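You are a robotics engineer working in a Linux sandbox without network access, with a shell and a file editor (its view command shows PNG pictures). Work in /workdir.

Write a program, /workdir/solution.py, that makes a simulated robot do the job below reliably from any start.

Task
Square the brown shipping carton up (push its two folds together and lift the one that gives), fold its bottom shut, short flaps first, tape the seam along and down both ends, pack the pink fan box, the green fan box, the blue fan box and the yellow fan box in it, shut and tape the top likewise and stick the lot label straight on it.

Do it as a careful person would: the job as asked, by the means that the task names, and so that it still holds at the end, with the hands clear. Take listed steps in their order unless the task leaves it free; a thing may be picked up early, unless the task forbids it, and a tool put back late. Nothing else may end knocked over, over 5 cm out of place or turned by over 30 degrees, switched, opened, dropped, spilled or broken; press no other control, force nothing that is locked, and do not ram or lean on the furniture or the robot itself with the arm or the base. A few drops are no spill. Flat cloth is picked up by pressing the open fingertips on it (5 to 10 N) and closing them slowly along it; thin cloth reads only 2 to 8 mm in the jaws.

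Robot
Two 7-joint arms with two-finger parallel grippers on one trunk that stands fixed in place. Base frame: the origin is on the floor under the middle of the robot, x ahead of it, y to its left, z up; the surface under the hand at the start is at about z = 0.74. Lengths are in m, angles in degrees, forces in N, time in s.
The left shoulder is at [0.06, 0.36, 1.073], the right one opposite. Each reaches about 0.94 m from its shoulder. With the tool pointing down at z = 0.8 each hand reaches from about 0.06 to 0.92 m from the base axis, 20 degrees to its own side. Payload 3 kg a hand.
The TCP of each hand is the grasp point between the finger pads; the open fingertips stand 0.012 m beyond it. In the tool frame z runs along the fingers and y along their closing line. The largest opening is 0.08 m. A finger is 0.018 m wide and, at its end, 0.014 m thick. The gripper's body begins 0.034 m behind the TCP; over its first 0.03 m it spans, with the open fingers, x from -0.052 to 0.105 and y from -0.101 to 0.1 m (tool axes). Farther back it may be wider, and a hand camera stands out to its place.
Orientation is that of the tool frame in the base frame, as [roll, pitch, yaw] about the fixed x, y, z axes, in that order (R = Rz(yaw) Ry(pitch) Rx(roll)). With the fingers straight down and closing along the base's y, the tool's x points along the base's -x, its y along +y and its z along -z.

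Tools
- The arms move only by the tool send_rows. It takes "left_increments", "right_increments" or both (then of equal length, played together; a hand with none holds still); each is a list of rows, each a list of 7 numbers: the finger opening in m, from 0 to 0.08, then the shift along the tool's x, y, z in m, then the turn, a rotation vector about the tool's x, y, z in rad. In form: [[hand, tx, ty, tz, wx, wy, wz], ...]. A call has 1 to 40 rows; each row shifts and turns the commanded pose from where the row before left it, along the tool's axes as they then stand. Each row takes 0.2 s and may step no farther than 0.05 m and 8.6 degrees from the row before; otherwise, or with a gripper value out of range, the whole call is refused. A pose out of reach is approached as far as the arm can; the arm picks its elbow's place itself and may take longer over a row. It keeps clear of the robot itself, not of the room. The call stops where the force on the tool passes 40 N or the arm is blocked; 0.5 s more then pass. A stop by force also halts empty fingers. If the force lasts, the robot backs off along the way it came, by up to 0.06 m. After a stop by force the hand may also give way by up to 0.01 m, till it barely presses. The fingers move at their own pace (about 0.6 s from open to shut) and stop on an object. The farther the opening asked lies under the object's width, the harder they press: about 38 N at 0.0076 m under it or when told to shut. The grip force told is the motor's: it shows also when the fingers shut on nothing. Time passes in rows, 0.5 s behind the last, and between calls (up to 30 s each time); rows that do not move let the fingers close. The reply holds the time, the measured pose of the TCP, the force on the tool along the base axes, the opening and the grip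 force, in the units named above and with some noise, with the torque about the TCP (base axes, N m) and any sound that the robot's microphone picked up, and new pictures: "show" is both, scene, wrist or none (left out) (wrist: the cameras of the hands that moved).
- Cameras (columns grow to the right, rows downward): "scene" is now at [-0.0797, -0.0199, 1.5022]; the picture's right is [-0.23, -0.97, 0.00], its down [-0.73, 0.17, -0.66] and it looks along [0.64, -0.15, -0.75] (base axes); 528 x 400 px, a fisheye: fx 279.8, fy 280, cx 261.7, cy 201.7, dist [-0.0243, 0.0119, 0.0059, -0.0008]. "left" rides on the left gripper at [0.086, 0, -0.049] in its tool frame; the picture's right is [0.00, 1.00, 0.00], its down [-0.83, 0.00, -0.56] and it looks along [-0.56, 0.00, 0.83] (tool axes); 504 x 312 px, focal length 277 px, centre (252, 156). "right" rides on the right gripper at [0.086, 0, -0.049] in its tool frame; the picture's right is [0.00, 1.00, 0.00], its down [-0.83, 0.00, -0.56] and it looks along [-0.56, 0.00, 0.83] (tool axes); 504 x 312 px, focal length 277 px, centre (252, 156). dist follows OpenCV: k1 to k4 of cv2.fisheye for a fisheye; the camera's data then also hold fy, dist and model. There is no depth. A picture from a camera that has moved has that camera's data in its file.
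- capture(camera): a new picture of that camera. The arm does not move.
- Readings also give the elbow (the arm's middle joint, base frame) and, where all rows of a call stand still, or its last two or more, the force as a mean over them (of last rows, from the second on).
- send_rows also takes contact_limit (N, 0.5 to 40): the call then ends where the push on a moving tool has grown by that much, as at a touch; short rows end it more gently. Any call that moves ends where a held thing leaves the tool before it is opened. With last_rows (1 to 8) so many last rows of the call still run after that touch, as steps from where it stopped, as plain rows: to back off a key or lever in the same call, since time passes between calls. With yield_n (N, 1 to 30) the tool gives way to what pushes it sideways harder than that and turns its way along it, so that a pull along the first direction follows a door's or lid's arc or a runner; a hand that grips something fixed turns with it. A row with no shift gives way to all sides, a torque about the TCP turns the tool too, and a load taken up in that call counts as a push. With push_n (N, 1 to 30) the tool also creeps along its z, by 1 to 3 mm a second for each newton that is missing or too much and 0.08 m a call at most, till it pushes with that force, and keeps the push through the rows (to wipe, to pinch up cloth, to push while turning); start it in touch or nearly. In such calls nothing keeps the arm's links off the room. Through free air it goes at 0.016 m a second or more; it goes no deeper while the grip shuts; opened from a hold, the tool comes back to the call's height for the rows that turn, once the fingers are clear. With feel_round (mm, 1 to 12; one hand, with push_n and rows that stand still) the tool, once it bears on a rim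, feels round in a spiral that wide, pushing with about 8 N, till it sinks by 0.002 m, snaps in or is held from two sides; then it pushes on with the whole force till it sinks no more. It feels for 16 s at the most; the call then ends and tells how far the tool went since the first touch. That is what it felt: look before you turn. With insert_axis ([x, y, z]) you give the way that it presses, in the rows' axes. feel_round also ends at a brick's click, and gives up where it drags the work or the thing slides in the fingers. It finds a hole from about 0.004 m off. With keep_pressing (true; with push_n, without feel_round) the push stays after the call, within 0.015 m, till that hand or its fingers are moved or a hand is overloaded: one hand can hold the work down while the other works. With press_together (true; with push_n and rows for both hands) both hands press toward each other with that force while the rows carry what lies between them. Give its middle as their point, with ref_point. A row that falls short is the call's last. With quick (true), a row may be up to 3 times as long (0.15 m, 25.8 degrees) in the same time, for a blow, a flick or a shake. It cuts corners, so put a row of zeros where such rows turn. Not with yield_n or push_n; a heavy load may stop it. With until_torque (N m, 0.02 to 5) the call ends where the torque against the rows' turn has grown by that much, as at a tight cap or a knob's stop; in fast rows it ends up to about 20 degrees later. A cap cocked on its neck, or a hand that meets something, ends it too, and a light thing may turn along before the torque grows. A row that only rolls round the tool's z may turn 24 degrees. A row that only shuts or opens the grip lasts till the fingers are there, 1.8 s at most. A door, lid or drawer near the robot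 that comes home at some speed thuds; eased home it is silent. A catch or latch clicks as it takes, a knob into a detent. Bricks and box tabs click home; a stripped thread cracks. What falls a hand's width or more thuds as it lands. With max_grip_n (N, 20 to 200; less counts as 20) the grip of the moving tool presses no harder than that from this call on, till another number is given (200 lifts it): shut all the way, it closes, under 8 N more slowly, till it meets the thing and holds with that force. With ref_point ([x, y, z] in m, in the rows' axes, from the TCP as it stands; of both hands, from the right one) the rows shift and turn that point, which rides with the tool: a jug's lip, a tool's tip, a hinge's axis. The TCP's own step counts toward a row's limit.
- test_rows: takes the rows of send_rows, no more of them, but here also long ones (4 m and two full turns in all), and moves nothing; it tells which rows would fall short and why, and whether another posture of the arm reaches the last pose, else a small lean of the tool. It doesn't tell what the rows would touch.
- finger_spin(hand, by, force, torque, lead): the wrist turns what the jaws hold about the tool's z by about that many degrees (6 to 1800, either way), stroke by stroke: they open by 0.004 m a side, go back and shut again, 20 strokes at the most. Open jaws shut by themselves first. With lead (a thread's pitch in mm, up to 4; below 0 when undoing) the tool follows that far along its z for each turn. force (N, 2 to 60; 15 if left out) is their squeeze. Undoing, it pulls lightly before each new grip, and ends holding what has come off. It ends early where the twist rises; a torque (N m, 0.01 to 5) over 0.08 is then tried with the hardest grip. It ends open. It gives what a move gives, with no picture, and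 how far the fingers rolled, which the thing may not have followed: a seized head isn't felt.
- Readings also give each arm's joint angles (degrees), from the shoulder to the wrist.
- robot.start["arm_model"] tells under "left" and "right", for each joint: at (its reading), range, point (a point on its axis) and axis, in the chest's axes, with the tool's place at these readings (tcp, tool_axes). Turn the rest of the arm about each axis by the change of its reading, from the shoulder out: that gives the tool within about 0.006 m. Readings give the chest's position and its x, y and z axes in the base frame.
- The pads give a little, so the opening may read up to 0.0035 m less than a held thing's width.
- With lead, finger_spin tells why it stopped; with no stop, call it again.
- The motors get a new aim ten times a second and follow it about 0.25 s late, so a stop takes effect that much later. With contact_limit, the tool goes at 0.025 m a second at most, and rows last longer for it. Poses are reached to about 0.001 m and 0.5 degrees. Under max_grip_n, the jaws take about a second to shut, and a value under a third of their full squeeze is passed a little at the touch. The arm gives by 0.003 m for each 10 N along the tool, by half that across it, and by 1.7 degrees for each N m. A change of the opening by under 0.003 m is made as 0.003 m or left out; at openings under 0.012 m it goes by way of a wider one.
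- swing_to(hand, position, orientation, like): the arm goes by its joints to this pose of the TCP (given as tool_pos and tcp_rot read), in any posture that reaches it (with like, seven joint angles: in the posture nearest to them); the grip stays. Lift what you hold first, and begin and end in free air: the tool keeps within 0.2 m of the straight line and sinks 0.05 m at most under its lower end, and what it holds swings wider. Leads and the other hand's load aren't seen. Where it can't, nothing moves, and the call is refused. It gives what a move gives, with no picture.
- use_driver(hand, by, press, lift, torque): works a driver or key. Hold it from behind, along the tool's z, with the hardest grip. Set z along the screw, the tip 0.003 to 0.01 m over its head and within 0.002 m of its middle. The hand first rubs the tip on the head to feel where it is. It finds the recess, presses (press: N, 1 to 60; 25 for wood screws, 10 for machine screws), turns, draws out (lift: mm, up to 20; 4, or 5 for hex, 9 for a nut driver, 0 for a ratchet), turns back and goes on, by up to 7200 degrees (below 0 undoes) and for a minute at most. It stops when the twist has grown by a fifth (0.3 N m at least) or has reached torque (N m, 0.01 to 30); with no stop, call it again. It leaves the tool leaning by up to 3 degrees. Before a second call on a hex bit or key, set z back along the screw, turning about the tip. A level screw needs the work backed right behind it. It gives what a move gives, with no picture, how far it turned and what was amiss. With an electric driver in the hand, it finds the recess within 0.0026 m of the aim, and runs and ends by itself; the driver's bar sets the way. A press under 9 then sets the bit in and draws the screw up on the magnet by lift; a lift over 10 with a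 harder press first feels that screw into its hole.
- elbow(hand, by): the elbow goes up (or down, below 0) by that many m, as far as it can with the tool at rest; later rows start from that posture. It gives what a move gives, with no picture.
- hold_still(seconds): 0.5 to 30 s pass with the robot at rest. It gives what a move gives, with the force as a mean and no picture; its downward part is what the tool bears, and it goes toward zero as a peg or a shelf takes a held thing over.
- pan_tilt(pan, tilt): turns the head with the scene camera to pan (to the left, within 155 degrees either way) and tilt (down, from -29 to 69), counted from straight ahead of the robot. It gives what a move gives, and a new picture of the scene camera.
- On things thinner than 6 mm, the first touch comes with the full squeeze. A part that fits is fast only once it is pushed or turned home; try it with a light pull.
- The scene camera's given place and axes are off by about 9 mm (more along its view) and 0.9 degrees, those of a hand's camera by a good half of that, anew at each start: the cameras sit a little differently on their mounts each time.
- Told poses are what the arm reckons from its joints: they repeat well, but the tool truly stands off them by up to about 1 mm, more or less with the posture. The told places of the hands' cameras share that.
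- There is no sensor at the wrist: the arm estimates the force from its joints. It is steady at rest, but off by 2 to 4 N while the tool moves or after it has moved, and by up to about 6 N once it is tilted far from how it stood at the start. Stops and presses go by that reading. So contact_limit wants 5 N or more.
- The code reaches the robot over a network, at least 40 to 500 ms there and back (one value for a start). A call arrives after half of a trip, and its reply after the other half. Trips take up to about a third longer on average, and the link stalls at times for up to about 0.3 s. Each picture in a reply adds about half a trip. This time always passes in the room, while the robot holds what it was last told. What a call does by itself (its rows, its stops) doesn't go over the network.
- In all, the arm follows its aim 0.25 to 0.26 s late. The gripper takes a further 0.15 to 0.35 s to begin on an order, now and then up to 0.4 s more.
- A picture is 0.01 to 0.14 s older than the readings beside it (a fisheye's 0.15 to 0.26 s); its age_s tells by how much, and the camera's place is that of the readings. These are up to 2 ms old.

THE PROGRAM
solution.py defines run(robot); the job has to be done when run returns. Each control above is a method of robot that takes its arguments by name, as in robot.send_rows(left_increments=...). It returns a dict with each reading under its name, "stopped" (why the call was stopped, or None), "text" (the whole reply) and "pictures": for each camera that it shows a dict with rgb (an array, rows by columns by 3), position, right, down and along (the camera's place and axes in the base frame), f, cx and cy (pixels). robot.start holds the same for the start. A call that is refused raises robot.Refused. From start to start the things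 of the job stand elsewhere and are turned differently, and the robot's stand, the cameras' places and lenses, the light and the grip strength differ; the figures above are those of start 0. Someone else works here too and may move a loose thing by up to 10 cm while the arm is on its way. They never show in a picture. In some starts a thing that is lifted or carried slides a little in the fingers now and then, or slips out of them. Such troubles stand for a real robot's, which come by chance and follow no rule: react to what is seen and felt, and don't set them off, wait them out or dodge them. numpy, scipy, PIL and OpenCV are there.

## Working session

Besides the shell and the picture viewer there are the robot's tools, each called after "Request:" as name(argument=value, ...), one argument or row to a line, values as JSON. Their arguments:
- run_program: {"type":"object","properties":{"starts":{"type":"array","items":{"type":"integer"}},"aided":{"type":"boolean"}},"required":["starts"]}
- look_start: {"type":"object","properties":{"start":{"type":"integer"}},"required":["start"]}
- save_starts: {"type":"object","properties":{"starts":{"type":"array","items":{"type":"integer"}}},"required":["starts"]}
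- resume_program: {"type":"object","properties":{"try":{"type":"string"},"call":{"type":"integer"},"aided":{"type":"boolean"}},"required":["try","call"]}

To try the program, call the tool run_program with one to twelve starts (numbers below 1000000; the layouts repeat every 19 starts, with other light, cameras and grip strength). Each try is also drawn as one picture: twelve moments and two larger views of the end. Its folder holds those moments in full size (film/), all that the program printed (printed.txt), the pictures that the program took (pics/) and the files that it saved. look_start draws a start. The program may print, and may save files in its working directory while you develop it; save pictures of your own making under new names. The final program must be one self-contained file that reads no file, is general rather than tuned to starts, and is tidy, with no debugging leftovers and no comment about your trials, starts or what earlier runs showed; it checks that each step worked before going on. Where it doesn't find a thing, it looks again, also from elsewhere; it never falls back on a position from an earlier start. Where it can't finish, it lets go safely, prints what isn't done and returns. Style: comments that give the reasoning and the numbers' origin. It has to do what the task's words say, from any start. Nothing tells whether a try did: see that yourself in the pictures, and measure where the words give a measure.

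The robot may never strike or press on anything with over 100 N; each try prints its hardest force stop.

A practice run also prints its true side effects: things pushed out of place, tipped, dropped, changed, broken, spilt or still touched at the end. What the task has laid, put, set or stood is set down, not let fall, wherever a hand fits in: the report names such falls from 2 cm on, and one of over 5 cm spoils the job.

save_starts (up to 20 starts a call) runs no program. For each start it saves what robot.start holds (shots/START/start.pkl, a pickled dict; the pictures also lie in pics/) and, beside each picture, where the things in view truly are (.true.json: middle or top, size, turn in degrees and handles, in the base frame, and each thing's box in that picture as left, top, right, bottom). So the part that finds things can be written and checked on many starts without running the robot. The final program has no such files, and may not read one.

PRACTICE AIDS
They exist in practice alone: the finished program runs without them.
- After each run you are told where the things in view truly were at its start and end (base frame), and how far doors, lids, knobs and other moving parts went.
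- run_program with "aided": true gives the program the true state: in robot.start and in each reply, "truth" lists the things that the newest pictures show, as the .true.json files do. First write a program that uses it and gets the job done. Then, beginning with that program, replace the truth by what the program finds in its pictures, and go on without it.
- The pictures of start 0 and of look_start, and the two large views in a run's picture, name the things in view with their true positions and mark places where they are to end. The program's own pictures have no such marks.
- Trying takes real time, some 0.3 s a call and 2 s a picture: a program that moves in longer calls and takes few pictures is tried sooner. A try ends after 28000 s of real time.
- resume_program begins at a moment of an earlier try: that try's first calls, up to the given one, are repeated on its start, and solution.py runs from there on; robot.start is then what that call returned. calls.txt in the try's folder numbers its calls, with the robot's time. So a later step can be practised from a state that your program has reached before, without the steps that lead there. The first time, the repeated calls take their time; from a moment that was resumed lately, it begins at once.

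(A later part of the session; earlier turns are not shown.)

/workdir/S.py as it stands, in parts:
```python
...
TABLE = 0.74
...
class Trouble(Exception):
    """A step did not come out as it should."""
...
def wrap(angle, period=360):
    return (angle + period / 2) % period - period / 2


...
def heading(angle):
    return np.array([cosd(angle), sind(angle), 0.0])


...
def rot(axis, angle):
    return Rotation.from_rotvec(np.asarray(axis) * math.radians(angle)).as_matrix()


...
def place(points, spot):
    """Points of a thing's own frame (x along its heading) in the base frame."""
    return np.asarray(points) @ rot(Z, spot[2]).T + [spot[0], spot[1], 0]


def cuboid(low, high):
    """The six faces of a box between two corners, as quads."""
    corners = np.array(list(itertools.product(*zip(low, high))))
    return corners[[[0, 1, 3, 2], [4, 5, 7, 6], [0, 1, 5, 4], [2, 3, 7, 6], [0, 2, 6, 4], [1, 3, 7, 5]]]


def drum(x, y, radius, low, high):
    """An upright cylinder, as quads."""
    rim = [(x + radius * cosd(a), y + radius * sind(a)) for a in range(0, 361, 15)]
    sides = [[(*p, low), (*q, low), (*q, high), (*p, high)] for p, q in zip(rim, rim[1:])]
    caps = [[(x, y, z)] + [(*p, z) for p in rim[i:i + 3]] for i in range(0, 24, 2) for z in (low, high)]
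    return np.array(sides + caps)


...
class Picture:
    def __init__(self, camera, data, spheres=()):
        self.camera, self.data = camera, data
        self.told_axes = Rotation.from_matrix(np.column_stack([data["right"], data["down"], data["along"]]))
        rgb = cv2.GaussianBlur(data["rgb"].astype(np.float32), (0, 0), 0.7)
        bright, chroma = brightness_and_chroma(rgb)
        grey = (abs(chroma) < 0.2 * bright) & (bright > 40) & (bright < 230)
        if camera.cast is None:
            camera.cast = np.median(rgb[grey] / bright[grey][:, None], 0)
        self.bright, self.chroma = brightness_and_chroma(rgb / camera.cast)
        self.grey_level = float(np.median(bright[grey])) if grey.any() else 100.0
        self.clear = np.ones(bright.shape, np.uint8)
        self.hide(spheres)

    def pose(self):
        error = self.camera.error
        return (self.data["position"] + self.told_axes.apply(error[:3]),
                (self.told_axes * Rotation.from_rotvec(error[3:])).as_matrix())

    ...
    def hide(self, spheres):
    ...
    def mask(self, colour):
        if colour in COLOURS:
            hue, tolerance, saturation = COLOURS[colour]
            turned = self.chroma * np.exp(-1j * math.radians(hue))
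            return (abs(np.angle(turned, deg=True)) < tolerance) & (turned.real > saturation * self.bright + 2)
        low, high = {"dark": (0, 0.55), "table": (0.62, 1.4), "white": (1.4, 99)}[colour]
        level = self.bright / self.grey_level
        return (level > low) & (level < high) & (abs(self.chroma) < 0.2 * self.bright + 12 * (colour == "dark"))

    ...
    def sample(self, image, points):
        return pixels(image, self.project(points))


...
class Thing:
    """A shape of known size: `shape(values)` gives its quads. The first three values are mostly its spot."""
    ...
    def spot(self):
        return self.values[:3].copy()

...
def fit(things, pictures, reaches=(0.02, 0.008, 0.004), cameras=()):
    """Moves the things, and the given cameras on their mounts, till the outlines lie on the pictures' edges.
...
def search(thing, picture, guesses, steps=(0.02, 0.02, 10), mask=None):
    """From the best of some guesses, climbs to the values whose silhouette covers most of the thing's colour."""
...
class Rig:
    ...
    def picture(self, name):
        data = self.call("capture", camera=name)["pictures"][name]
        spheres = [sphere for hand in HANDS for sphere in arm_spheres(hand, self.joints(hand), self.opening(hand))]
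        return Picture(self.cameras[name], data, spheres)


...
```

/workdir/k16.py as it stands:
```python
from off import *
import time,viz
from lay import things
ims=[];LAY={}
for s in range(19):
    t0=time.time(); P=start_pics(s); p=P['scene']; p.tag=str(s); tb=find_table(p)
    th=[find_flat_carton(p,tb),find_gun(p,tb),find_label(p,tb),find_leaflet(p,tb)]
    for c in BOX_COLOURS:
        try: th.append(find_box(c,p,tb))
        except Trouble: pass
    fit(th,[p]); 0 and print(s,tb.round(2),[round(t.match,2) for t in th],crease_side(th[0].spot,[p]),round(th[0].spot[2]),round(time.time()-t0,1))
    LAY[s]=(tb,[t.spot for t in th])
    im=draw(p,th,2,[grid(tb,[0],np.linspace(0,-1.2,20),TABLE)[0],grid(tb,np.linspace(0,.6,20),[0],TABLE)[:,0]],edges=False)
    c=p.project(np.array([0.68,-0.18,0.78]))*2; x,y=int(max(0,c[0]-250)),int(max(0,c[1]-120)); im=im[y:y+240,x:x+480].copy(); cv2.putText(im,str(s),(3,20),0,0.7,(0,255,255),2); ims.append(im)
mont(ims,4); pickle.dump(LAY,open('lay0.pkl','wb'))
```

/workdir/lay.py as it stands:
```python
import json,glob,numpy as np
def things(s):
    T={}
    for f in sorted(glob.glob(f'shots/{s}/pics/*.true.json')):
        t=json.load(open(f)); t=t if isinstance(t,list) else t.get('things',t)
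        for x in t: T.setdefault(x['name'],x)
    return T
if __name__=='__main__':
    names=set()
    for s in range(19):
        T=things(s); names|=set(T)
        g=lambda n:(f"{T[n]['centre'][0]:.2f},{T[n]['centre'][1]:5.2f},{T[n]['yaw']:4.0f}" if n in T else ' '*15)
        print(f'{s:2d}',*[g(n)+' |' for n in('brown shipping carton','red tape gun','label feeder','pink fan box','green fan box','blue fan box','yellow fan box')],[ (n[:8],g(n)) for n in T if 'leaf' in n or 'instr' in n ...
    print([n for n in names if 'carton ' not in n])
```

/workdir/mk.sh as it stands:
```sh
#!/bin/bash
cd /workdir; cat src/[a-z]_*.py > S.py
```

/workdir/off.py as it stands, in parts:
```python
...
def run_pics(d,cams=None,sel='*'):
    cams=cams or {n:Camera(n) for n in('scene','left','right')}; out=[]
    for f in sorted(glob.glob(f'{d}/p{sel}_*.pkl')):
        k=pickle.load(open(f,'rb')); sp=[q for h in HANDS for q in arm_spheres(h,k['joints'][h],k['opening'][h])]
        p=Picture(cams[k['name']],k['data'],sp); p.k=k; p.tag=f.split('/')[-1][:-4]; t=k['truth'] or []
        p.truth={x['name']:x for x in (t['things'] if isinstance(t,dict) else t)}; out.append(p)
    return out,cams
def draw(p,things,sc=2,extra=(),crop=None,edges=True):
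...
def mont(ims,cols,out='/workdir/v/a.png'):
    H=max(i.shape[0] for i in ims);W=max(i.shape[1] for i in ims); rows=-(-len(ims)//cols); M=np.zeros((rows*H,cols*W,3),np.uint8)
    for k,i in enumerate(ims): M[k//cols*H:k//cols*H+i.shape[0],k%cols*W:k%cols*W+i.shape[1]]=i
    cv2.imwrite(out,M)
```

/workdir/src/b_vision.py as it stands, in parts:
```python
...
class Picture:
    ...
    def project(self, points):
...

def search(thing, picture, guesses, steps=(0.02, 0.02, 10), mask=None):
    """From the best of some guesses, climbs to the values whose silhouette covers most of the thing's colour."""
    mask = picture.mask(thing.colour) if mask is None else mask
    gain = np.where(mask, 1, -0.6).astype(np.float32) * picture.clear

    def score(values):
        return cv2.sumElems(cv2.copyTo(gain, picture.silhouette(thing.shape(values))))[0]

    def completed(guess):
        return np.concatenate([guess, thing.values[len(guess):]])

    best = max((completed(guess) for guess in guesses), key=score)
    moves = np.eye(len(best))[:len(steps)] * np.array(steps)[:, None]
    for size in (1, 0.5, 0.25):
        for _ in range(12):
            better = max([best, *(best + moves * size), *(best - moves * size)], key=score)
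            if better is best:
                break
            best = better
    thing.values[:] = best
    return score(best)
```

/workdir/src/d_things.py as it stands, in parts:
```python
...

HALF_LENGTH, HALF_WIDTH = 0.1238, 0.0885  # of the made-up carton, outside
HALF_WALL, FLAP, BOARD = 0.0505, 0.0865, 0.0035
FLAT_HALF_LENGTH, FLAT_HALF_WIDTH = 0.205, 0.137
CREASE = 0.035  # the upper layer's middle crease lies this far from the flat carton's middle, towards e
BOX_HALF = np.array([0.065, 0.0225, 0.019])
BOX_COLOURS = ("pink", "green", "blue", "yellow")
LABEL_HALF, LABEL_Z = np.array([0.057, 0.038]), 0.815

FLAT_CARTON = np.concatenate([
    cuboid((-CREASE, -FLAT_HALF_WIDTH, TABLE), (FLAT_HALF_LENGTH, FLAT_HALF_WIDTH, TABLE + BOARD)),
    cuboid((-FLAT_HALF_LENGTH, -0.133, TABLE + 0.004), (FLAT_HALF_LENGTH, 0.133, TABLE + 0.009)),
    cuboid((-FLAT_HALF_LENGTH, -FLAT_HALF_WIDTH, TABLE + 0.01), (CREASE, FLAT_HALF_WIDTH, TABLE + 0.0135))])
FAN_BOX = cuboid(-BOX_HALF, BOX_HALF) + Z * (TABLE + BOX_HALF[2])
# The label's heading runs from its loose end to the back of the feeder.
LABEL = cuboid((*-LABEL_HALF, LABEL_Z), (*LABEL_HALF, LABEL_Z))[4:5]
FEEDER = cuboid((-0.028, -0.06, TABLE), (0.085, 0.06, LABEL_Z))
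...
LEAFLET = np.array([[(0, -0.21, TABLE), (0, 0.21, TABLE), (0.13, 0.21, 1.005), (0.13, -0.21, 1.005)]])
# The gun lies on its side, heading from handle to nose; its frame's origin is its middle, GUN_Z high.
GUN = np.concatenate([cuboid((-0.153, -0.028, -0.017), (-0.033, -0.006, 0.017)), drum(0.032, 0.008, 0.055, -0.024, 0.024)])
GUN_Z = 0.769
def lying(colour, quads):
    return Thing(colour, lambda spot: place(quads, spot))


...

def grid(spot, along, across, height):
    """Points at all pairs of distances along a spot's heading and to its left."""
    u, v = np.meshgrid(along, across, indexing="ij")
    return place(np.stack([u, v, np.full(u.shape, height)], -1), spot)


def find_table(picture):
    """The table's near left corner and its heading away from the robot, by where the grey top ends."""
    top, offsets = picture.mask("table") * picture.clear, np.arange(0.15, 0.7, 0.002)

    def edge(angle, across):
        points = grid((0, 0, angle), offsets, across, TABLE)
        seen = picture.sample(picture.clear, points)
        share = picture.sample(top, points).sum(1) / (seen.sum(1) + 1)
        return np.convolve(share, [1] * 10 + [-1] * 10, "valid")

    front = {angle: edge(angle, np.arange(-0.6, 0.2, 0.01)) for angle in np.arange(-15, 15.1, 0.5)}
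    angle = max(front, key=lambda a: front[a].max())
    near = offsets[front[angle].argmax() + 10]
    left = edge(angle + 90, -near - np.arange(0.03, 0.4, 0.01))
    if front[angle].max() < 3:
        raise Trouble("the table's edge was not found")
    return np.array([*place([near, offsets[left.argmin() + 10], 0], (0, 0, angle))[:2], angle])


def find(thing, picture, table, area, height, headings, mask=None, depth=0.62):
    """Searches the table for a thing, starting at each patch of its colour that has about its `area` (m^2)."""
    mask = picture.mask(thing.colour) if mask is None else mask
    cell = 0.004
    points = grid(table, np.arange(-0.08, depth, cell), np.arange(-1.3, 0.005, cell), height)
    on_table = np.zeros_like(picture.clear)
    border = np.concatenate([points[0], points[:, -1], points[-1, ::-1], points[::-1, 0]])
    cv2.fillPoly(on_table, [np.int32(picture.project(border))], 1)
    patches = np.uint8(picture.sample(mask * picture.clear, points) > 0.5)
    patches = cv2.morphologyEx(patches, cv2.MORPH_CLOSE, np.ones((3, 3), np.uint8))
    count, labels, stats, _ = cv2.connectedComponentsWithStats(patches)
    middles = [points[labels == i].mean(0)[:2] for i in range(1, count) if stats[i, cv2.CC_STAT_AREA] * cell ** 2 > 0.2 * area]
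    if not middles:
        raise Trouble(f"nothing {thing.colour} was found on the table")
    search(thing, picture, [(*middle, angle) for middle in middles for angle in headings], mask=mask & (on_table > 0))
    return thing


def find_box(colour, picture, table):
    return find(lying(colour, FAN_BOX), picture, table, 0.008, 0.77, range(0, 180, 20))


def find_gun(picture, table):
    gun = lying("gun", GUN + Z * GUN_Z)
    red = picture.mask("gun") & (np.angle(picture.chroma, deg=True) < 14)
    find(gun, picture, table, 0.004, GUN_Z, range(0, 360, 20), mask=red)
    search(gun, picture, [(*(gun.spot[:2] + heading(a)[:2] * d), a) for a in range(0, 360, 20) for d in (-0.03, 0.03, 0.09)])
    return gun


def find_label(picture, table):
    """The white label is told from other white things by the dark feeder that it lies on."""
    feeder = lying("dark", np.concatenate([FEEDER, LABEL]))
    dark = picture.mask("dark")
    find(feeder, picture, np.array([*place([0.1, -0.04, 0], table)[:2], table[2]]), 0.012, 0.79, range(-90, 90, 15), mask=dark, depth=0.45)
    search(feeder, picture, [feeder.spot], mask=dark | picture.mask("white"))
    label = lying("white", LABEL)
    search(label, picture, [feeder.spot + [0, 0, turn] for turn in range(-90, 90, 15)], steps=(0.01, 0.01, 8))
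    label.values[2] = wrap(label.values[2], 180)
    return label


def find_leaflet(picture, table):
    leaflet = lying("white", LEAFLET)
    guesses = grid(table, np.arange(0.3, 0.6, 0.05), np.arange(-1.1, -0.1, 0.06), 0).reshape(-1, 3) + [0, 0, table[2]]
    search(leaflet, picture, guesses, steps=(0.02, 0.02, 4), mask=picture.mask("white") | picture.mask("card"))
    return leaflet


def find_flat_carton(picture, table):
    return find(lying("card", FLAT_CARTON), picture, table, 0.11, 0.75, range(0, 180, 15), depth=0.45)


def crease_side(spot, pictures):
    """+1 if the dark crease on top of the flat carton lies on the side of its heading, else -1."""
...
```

View /workdir/v/a.png

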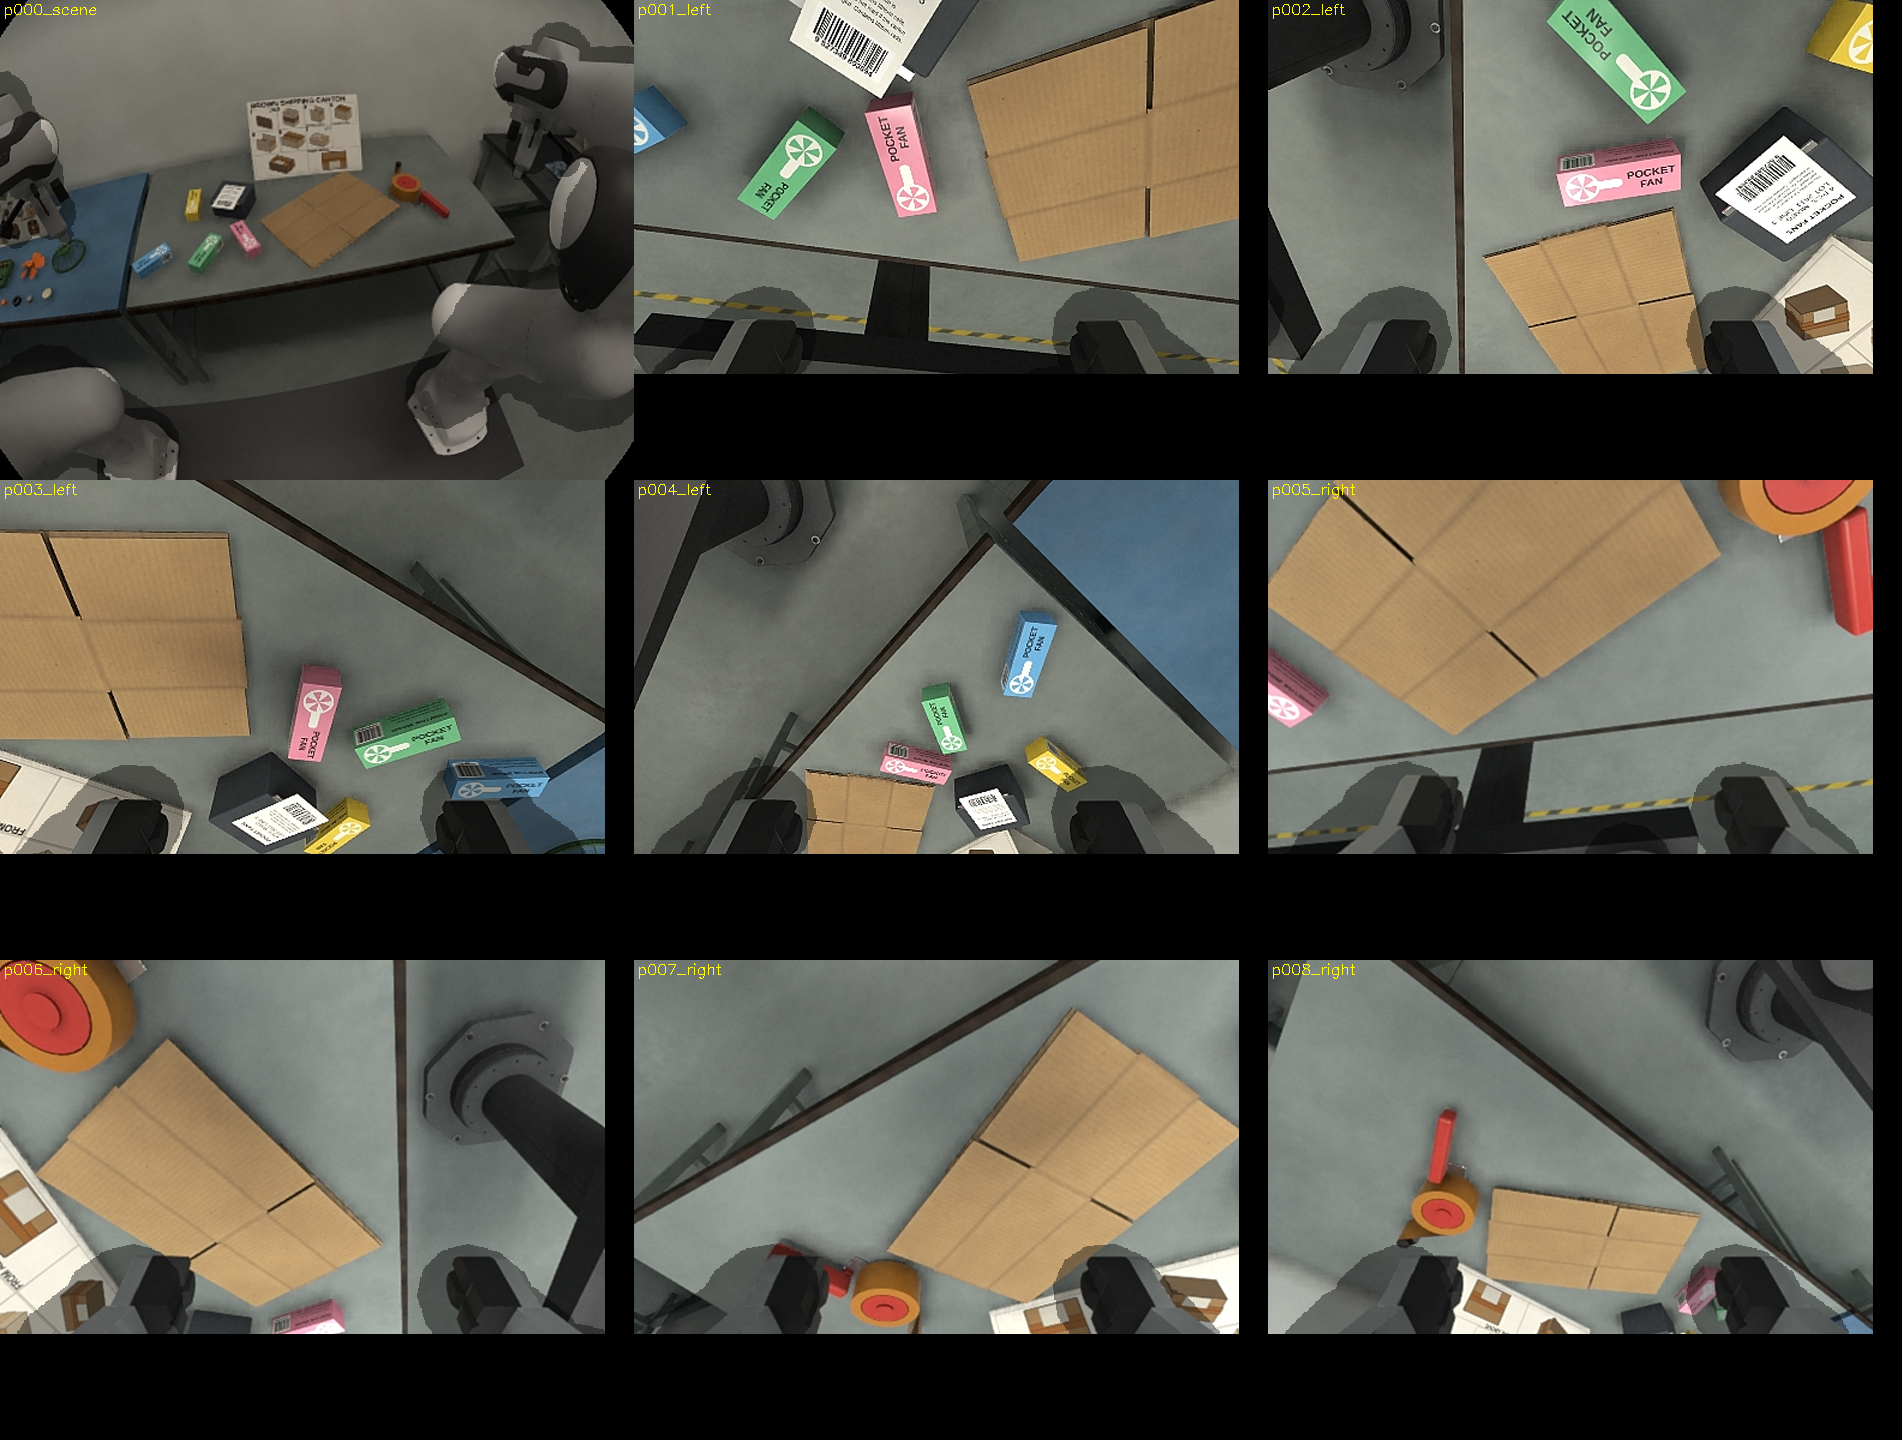

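```bash
cd /workdir/src && python3 - <<'EOF'
s=open('b_vision.py').read()
s=s.replace('''        self.grey_level = float(np.median(bright[grey])) if grey.any() else 100.0
        self.clear = np.ones(bright.shape, np.uint8)
        self.hide(spheres)
''','''        self.clear = np.ones(bright.shape, np.uint8)
        self.hide(spheres)
        # Light and dark are judged against the table within the arms' reach.
        ahead = grid((0, 0, 0), np.arange(0.5, 0.76, 0.01), np.arange(-0.6, 0.26, 0.01), TABLE)
        levels = self.sample(bright, ahead)[self.sample(grey * self.clear, ahead) > 0.99]
        self.grey_level = float(np.median(levels if len(levels) > 100 else bright))
''')
s=s.replace('''{"dark": (0, 0.55), "table": (0.62, 1.4), "white": (1.4, 99)}''','''{"dark": (0, 0.55), "table": (0.6, 1.4), "white": (1.5, 99)}''')
open('b_vision.py','w').write(s)
s=open('d_things.py').read()
g=s[s.index('def grid('):s.index('def find_table')]
s=s.replace(g,'')
a=open('a_base.py').read(); a=a.replace('def cuboid(',g+'def cuboid('); open('a_base.py','w').write(a)
old=s[s.index('def find_table'):s.index('def find(')]
new='''def find_table(picture):
    """The table's near left corner and its heading away from the robot.

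    In front, the grey top ends in a dark band; on the left it ends where anything else begins.
    """
    top, dark = picture.mask("table") * picture.clear, (picture.bright < 0.5 * picture.grey_level) * picture.clear
    offsets = np.arange(0.15, 0.7, 0.002)

    def front(angle):
        points = grid((0, 0, angle), offsets, np.arange(-0.7, 0.3, 0.01), TABLE)
        both = picture.sample(top, points)[6:] * picture.sample(dark, points)[:-6]
        return np.convolve(both.sum(1), np.ones(5) / 5, "same")

    scores = {angle: front(angle) for angle in np.arange(-15, 15.1, 0.5)}
    angle = max(scores, key=lambda a: scores[a].max())
    if scores[angle].max() < 20:
        raise Trouble("the table's edge was not found")
    near = offsets[scores[angle].argmax() + 3]
    share = picture.sample(top, grid((0, 0, angle), near + np.arange(0.03, 0.4, 0.01), offsets, TABLE)).mean(0)
    left = offsets[np.cumsum(share - 0.3).argmax()]
    return np.array([*place([near, left, 0], (0, 0, angle))[:2], angle])


'''
s=s.replace(old,new)
old=s[s.index('def find_gun'):s.index('def find_label')]
new='''def find_gun(picture, table):
    """The roll alone does not tell the heading, so the search starts all round it."""
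    gun = find(lying("gun", GUN + Z * GUN_Z), picture, table, 0.012, GUN_Z, range(0, 360, 30))
    roll = place(ROLL, gun.spot)
    search(gun, picture, [(*(roll - rot(Z, a) @ ROLL)[:2], a) for a in range(0, 360, 6)], steps=(0.01, 0.01, 4))
    gun.values[2] = wrap(gun.values[2])
    return gun


'''
s=s.replace(old,new)
s=s.replace("GUN = np.concatenate(","ROLL = np.array([0.032, 0.008, 0])\nGUN = np.concatenate(").replace("drum(0.032, 0.008,","drum(*ROLL[:2],")
s=s.replace('''mask=picture.mask("white") | picture.mask("card"))''','''mask=board)''').replace('''    leaflet = lying("white", LEAFLET)
''','''    leaflet = lying("white", LEAFLET)
    board = cv2.morphologyEx(np.uint8(picture.mask("white")), cv2.MORPH_CLOSE, np.ones((11, 11), np.uint8))
''')
open('d_things.py','w').write(s)
EOF
cd ..; ./mk.sh; cat > k18.py <<'EOF'
from off import *
import S,time
def flat(d):
    w,fl,lo,sh,zt=d
    q=[cuboid((-w,-HALF_WALL,TABLE),(w,HALF_WALL,TABLE+0.009)),
       cuboid((-CREASE,-lo,TABLE),(fl,lo,TABLE+BOARD)),cuboid((-fl,-sh,TABLE+0.004),(fl,sh,TABLE+0.009)),cuboid((-fl,-lo,zt-0.0035),(CREASE,lo,zt))]
    return np.concatenate(q)
def gun(d):
    x0,x1,y0,y1,h,rx,ry,r,rh=d
    return np.concatenate([cuboid((x0,y0,-h),(x1,y1,h)),drum(rx,ry,r,-rh,rh)])+Z*GUN_Z
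for s in (0,2,6,16):
    P,cams=run_pics(f'runs/061_start{s}'); p=P[0]; tb=find_table(p); T={}
    for q in P: T.update(q.truth)
    t0=time.time()
    th=[find_flat_carton(p,tb),find_gun(p,tb),find_label(p,tb)]+[find_box(c,p,tb) for c in BOX_COLOURS]; lf=find_leaflet(p,tb)
    fit(th+[lf],[p])
    if crease_side(th[0].spot,P[:1])<0: th[0].values[2]+=180
    fit(th,P,(0.03,0.02,0.008,0.004),list(cams.values()))
    print(s,tb.round(3),round(time.time()-t0,1),[round(t.match,2) for t in th],'leaf',lf.spot.round(3),T.get('leaflet',{}).get('centre'))
    for n,c in cams.items(): print('  ',n,(c.error[:3]*1000).round(1),np.degrees(c.error[3:]).round(2))
    names=['brown shipping carton left wall','red tape gun','lot label']+[c+' fan box' for c in BOX_COLOURS]
    def errs():
      out=[]
      for t,n in zip(th,names):
        if n in T:
            c=place([0.12 if 'wall' in n else 0,0,0],t.spot); out.append(((c[:2]-T[n]['centre'][:2])*1000).round(1).tolist()+([round(wrap(t.spot[2]-T[n]['yaw'],90),1)] if 'yaw' in T[n] else []))
      print('  ',out)
    errs()
    th[0]=Thing('card',lambda v:place(flat(v[3:]),v),[*th[0].spot,.207,.203,.137,.133,.7535],[.05,.05,20]+[.003]*5)
    th[1]=Thing('gun',lambda v:place(gun(v[3:]),v),[*T['red tape gun']['centre'][:2],T['red tape gun']['yaw'],-.153,-.033,-.028,-.006,.017,.032,.008,.055,.024] if 'red tape gun' in T else [*th[1].spot,-.153,-.033,-.028,-.006,.017,.032,.008,.055,.024],[.0003,.0003,.3]+[.005]*9)
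    for t,c in zip(th[3:],BOX_COLOURS): t.values=np.r_[t.spot,BOX_HALF]; t.spread=np.r_[t.spread,[.002]*3]; t.shape=lambda v:place(cuboid(-v[3:],v[3:])+Z*(TABLE+v[5]),v)
    fit(th,P,(0.008,0.004),list(cams.values())); errs()
    print('  flat',th[0].values[3:]*1000,'gun','red tape gun' in T,th[1].values[3:]*1000,'box',[(t.values[3:]*1000).round(1).tolist() for t in th[3:]])
    if s==6: mont([draw(q,th+[lf],1.25) for q in P],3)
EOF
python3 k18.py
```

```text
0 [0.414 0.278 0.   ] 3.1 [0.84, 0.89, 0.0, 0.84, 0.85, 0.91, 0.9] leaf [ 0.882 -0.379  1.871] [0.981, -0.372, 0.873]
   scene [ 2.9 -9.   0.6] [-0.36 -0.4  -0.1 ]
   left [-1.1  1.5  1.5] [-0.43  0.3   0.51]
   right [-0.8  4.1  2.8] [-0.31 -0.02  0.25]
   [[-1.2, -0.9], [0.7, 1.2, np.float64(0.0)], [-227.6, -864.2, np.float64(15.0)], [-0.4, 1.4, np.float64(-0.4)], [-0.9, 1.8, np.float64(-0.6)], [0.4, 0.8, np.float64(-0.2)], [-0.3, -0.2, np.float64(-0.7)]]
   [[-1.2, 0.3], [0.0, 0.0, np.float64(0.1)], [-227.6, -864.2, np.float64(15.0)], [-0.5, 1.0, np.float64(-0.3)], [-1.0, 1.4, np.float64(-0.6)], [0.1, 1.0, np.float64(0.2)], [-0.6, 0.2, np.float64(-0.8)]]
  flat [205.4857 202.0094 136.6263 133.6685 752.9766] gun True [-153.3538  -31.8544  -25.8744   -6.545    14.5539   34.3505   10.686    53.3873   24.662 ] box [[65.0, 22.3, 19.0], [64.8, 22.7, 18.8], [64.8, 22.1, 19.1], [64.4, 22.4, 19.0]]
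2 [0.488 0.348 0.   ] 3.5 [0.81, 0.84, 0.07, 0.91, 0.8, 0.98, 0.84] leaf [ 0.919 -0.392 -1.28 ] [0.987, -0.401, 0.873]
   scene [-2.4  7.2 -6.9] [-0.42  0.74 -0.37]
   left [ -0.8   2.1 -10.3] [-0.18  0.4  -0.24]
   right [ 4.4  1.2 -5.8] [-0.4   0.33 -0.29]
   [[0.4, -0.6], [4.1, 2.7, np.float64(0.6)], [-235.0, -1095.9, np.float64(43.5)], [-0.1, 1.4, np.float64(-0.1)], [-0.5, 1.7, np.float64(0.1)], [0.2, 0.5, np.float64(-0.0)], [-0.7, 0.6, np.float64(-0.3)]]
   [[0.2, 0.6], [0.0, 0.0, np.float64(-0.1)], [-236.9, -1100.6, np.float64(44.0)], [-0.2, 0.9, np.float64(0.0)], [-0.6, 1.4, np.float64(0.2)], [0.1, 0.4, np.float64(0.0)], [-1.3, 0.4, np.float64(-0.3)]]
  flat [205.3972 201.7786 136.7903 133.417  751.7455] gun True [-152.4693  -28.0928  -23.8617   -5.045    15.2124   36.694    11.9322   53.3423   24.4487] box [[65.1, 22.6, 18.8], [64.9, 22.3, 18.8], [64.9, 22.6, 18.7], [64.9, 22.4, 19.0]]
6 [0.456 0.432 0.5  ] 3.2 [0.81, 0.88, 0.0, 0.85, 0.91, 0.45, 0.85] leaf [ 0.939 -0.215 -1.672] [1.046, -0.228, 0.873]
   scene [-8.7 -0.3 -0.5] [0.4  0.56 0.41]
   left [-0.6 -4.5  0.6] [-0.49  0.21 -0.16]
   right [-4.3  0.5 -9. ] [ 0.39 -0.43 -0.  ]
   [[0.9, 0.4], [5.5, 1.0, np.float64(0.6)], [-362.9, -1013.9, np.float64(40.0)], [0.8, 1.7, np.float64(-0.2)], [0.5, 1.0, np.float64(0.5)], [-21.5, 35.8, np.float64(0.1)], [1.9, 1.9, np.float64(0.8)]]
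   [[0.3, -0.3], [0.0, 0.0, np.float64(-0.1)], [-362.9, -1013.9, np.float64(40.0)], [0.5, 1.0, np.float64(-0.2)], [1.1, 0.0, np.float64(0.2)], [-20.9, 34.2, np.float64(-0.1)], [0.3, -0.0, np.float64(0.7)]]
  flat [206.1509 202.2879 136.3141 133.6269 752.6795] gun True [-151.585   -26.3133  -25.8391   -6.9336   15.3189   35.6898   10.1726   54.0188   24.0925] box [[65.1, 22.2, 18.7], [64.9, 22.6, 18.7], [65.0, 22.1, 19.1], [63.7, 22.2, 18.9]]
16 [0.315 0.408 1.   ] 3.2 [0.81, 0.83, 0.0, 0.84, 0.67, 0.91, 0.86] leaf [ 0.76  -0.292 -7.54 ] [0.839, -0.327, 0.873]
   scene [-0.3 18.8 15.7] [0.87 1.1  0.64]
   left [ 3.4  1.1 -8.2] [-0.32 -0.26  0.27]
   right [ 2.2  1.4 -3.3] [0.08 0.22 0.02]
   [[0.9, 1.1], [4.6, 1.9, np.float64(0.2)], [-206.1, -975.6, np.float64(-40.0)], [-0.1, 0.5, np.float64(0.0)], [-0.1, 0.1, np.float64(-0.6)], [1.0, 0.5, np.float64(0.1)], [1.3, 0.4, np.float64(0.0)]]
   [[0.9, 0.5], [0.1, 0.0, np.float64(-0.1)], [-206.1, -975.6, np.float64(-40.0)], [0.5, 0.1, np.float64(0.0)], [0.4, -0.4, np.float64(-0.5)], [0.9, -0.2, np.float64(0.2)], [0.1, 0.1, np.float64(0.1)]]
  flat [205.7404 202.2323 136.2305 134.5383 753.1956] gun True [-149.2314  -25.3331  -25.2706   -5.2223   13.9664   36.8694   10.463    54.1458   23.5978] box [[65.0, 22.7, 18.7], [64.5, 22.5, 19.0], [64.7, 22.4, 18.9], [64.6, 21.9, 19.4]]
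```

```bash
cd /workdir/src && python3 - <<'EOF'
s=open('b_vision.py').read()
s=s.replace('''def search(thing, picture, guesses, steps=(0.02, 0.02, 10), mask=None):''','''def search(thing, picture, guesses, steps=(0.02, 0.02, 10), mask=None, within=1):''')
s=s.replace('''np.float32) * picture.clear
''','''np.float32) * (picture.clear * within)
''')
open('b_vision.py','w').write(s)
s=open('d_things.py').read()
old=s[s.index('FLAT_CARTON = '):s.index('FAN_BOX = ')]
s=s.replace(old,'''FLAT_CARTON = np.concatenate([
    cuboid((-FLAT_HALF_LENGTH, -HALF_WALL, TABLE), (FLAT_HALF_LENGTH, HALF_WALL, TABLE + 0.009)),
    cuboid((-CREASE, -FLAT_HALF_WIDTH, TABLE), (0.202, FLAT_HALF_WIDTH, TABLE + BOARD)),
    cuboid((-0.202, -0.1335, TABLE + 0.004), (0.202, 0.1335, TABLE + 0.009)),
    cuboid((-0.202, -FLAT_HALF_WIDTH, TABLE + 0.0095), (CREASE, FLAT_HALF_WIDTH, TABLE + 0.013))])
''')
s=s.replace("= 0.205, 0.137","= 0.206, 0.1365")
old=s[s.index('ROLL = '):s.index('GUN_Z = ')]
s=s.replace(old,'''ROLL = np.array([0.036, 0.0105, 0])
GUN = np.concatenate([cuboid((-0.152, -0.0258, -0.015), (-0.028, -0.0062, 0.015)), drum(*ROLL[:2], 0.054, -0.024, 0.024)])
''')
old=s[s.index('def find('):s.index('def find_box')]
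s=s.replace(old,'''def find(thing, picture, table, area, height, headings, depth=0.6):
    """Searches the table for a thing, starting at each patch of its colour that has about its `area` (m^2)."""
    cell = 0.004
    along, across = np.arange(0, depth, cell), np.arange(-TABLE_WIDTH, -0.005, cell)
    top = grid(table, along, across, TABLE)
    on_table = np.zeros_like(picture.clear)
    cv2.fillPoly(on_table, [np.int32(picture.project(np.concatenate([top[0], top[:, -1], top[-1, ::-1], top[::-1, 0]])))], 1)
    points = grid(table, along, across, height)
    patches = np.uint8(picture.sample(picture.mask(thing.colour) * picture.clear * on_table, points) > 0.5)
    patches = cv2.morphologyEx(patches, cv2.MORPH_CLOSE, np.ones((3, 3), np.uint8))
    count, labels, stats, _ = cv2.connectedComponentsWithStats(patches)
    middles = [points[labels == i].mean(0)[:2] for i in range(1, count) if stats[i, cv2.CC_STAT_AREA] * cell ** 2 > 0.2 * area]
    if not middles:
        raise Trouble(f"nothing {thing.colour} was found on the table")
    search(thing, picture, [(*middle, angle) for middle in middles for angle in headings], within=on_table)
    return thing


''')
s=s.replace("HALF_LENGTH, HALF_WIDTH = 0.1238","TABLE_WIDTH = 1.24\nHALF_LENGTH, HALF_WIDTH = 0.1238")
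old=s[s.index('def find_label'):s.index('def find_leaflet')]
s=s.replace(old,'''def find_label(picture, table):
    """The white label is told from other white things by the dark feeder that it lies on."""
    inner = np.array([*place([0.05, -0.03, 0], table)[:2], table[2]])
    feeder = find(lying("dark", FEEDER), picture, inner, 0.012, 0.79, range(0, 360, 30), depth=0.5)
    label = lying("white", LABEL)
    middle = place([0.03, 0, 0], feeder.spot)
    near = np.zeros_like(picture.clear)
    cv2.fillConvexPoly(near, np.int32(picture.project(middle + Z * LABEL_Z + [heading(a) * 0.11 for a in range(0, 360, 20)])), 1)
    guesses = [(middle[0] + dx, middle[1], angle) for dx in (-0.03, 0) for angle in range(-90, 90, 12)]
    search(label, picture, guesses, steps=(0.01, 0.01, 8), within=near)
    label.values[2] = wrap(label.values[2], 180)  # a feeder offers the loose end to the worker
    return label


''')
open('d_things.py','w').write(s)
EOF
cd ..; ./mk.sh; python3 k16.py; sed -i '/th\[0\]=Thing/,$d' k18.py; sed -i 's/\[round(wrap/[float(round(wrap/; s/,90),1)\]/,90),1))]/' k18.py; python3 k18.py | grep -v "^   [slr]"
```

```text
0 [0.414 0.278 0.   ] 3.1 [0.94, 0.94, 0.99, 0.85, 0.85, 0.91, 0.9] leaf [ 0.882 -0.379  1.871] [0.981, -0.372, 0.873]
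   [[-1.2, 0.2], [-1.6, -0.3, 0.1], [-1.5, 0.0, -0.4], [-0.4, 1.0, -0.3], [-1.0, 1.4, -0.6], [0.2, 0.8, -0.0], [-0.4, -0.1, -0.7]]
2 [0.488 0.348 0.   ] 3.8 [0.96, 0.95, 0.99, 0.91, 0.82, 0.97, 0.85] leaf [ 0.919 -0.392 -1.278] [0.987, -0.401, 0.873]
   [[0.1, 0.6], [0.2, 0.9, -0.3], [-0.2, 0.5, -0.3], [-0.1, 1.1, -0.1], [-0.5, 1.5, 0.2], [0.0, 0.2, -0.0], [-1.2, 0.2, -0.3]]
6 [0.456 0.432 0.5  ] 2.7 [0.95, 0.94, 0.99, 0.86, 0.91, 0.85, 0.84] leaf [ 0.939 -0.215 -1.672] [1.046, -0.228, 0.873]
   [[0.3, -0.1], [0.0, -0.1, 0.0], [0.6, 0.4, 0.3], [0.5, 1.0, -0.3], [1.0, 0.2, 0.3], [1.3, 1.0, 0.3], [1.9, 0.3, 0.6]]
16 [0.315 0.408 1.   ] 3.1 [0.88, 0.92, 0.99, 0.85, 0.67, 0.91, 0.85] leaf [ 0.76  -0.292 -7.54 ] [0.839, -0.327, 0.873]
   [[0.9, 0.6], [0.9, 0.3, -0.4], [1.0, 0.5, -0.6], [0.7, 0.1, -0.0], [0.6, -0.4, -0.5], [1.0, -0.4, 0.1], [0.4, -0.3, 0.0]]
```

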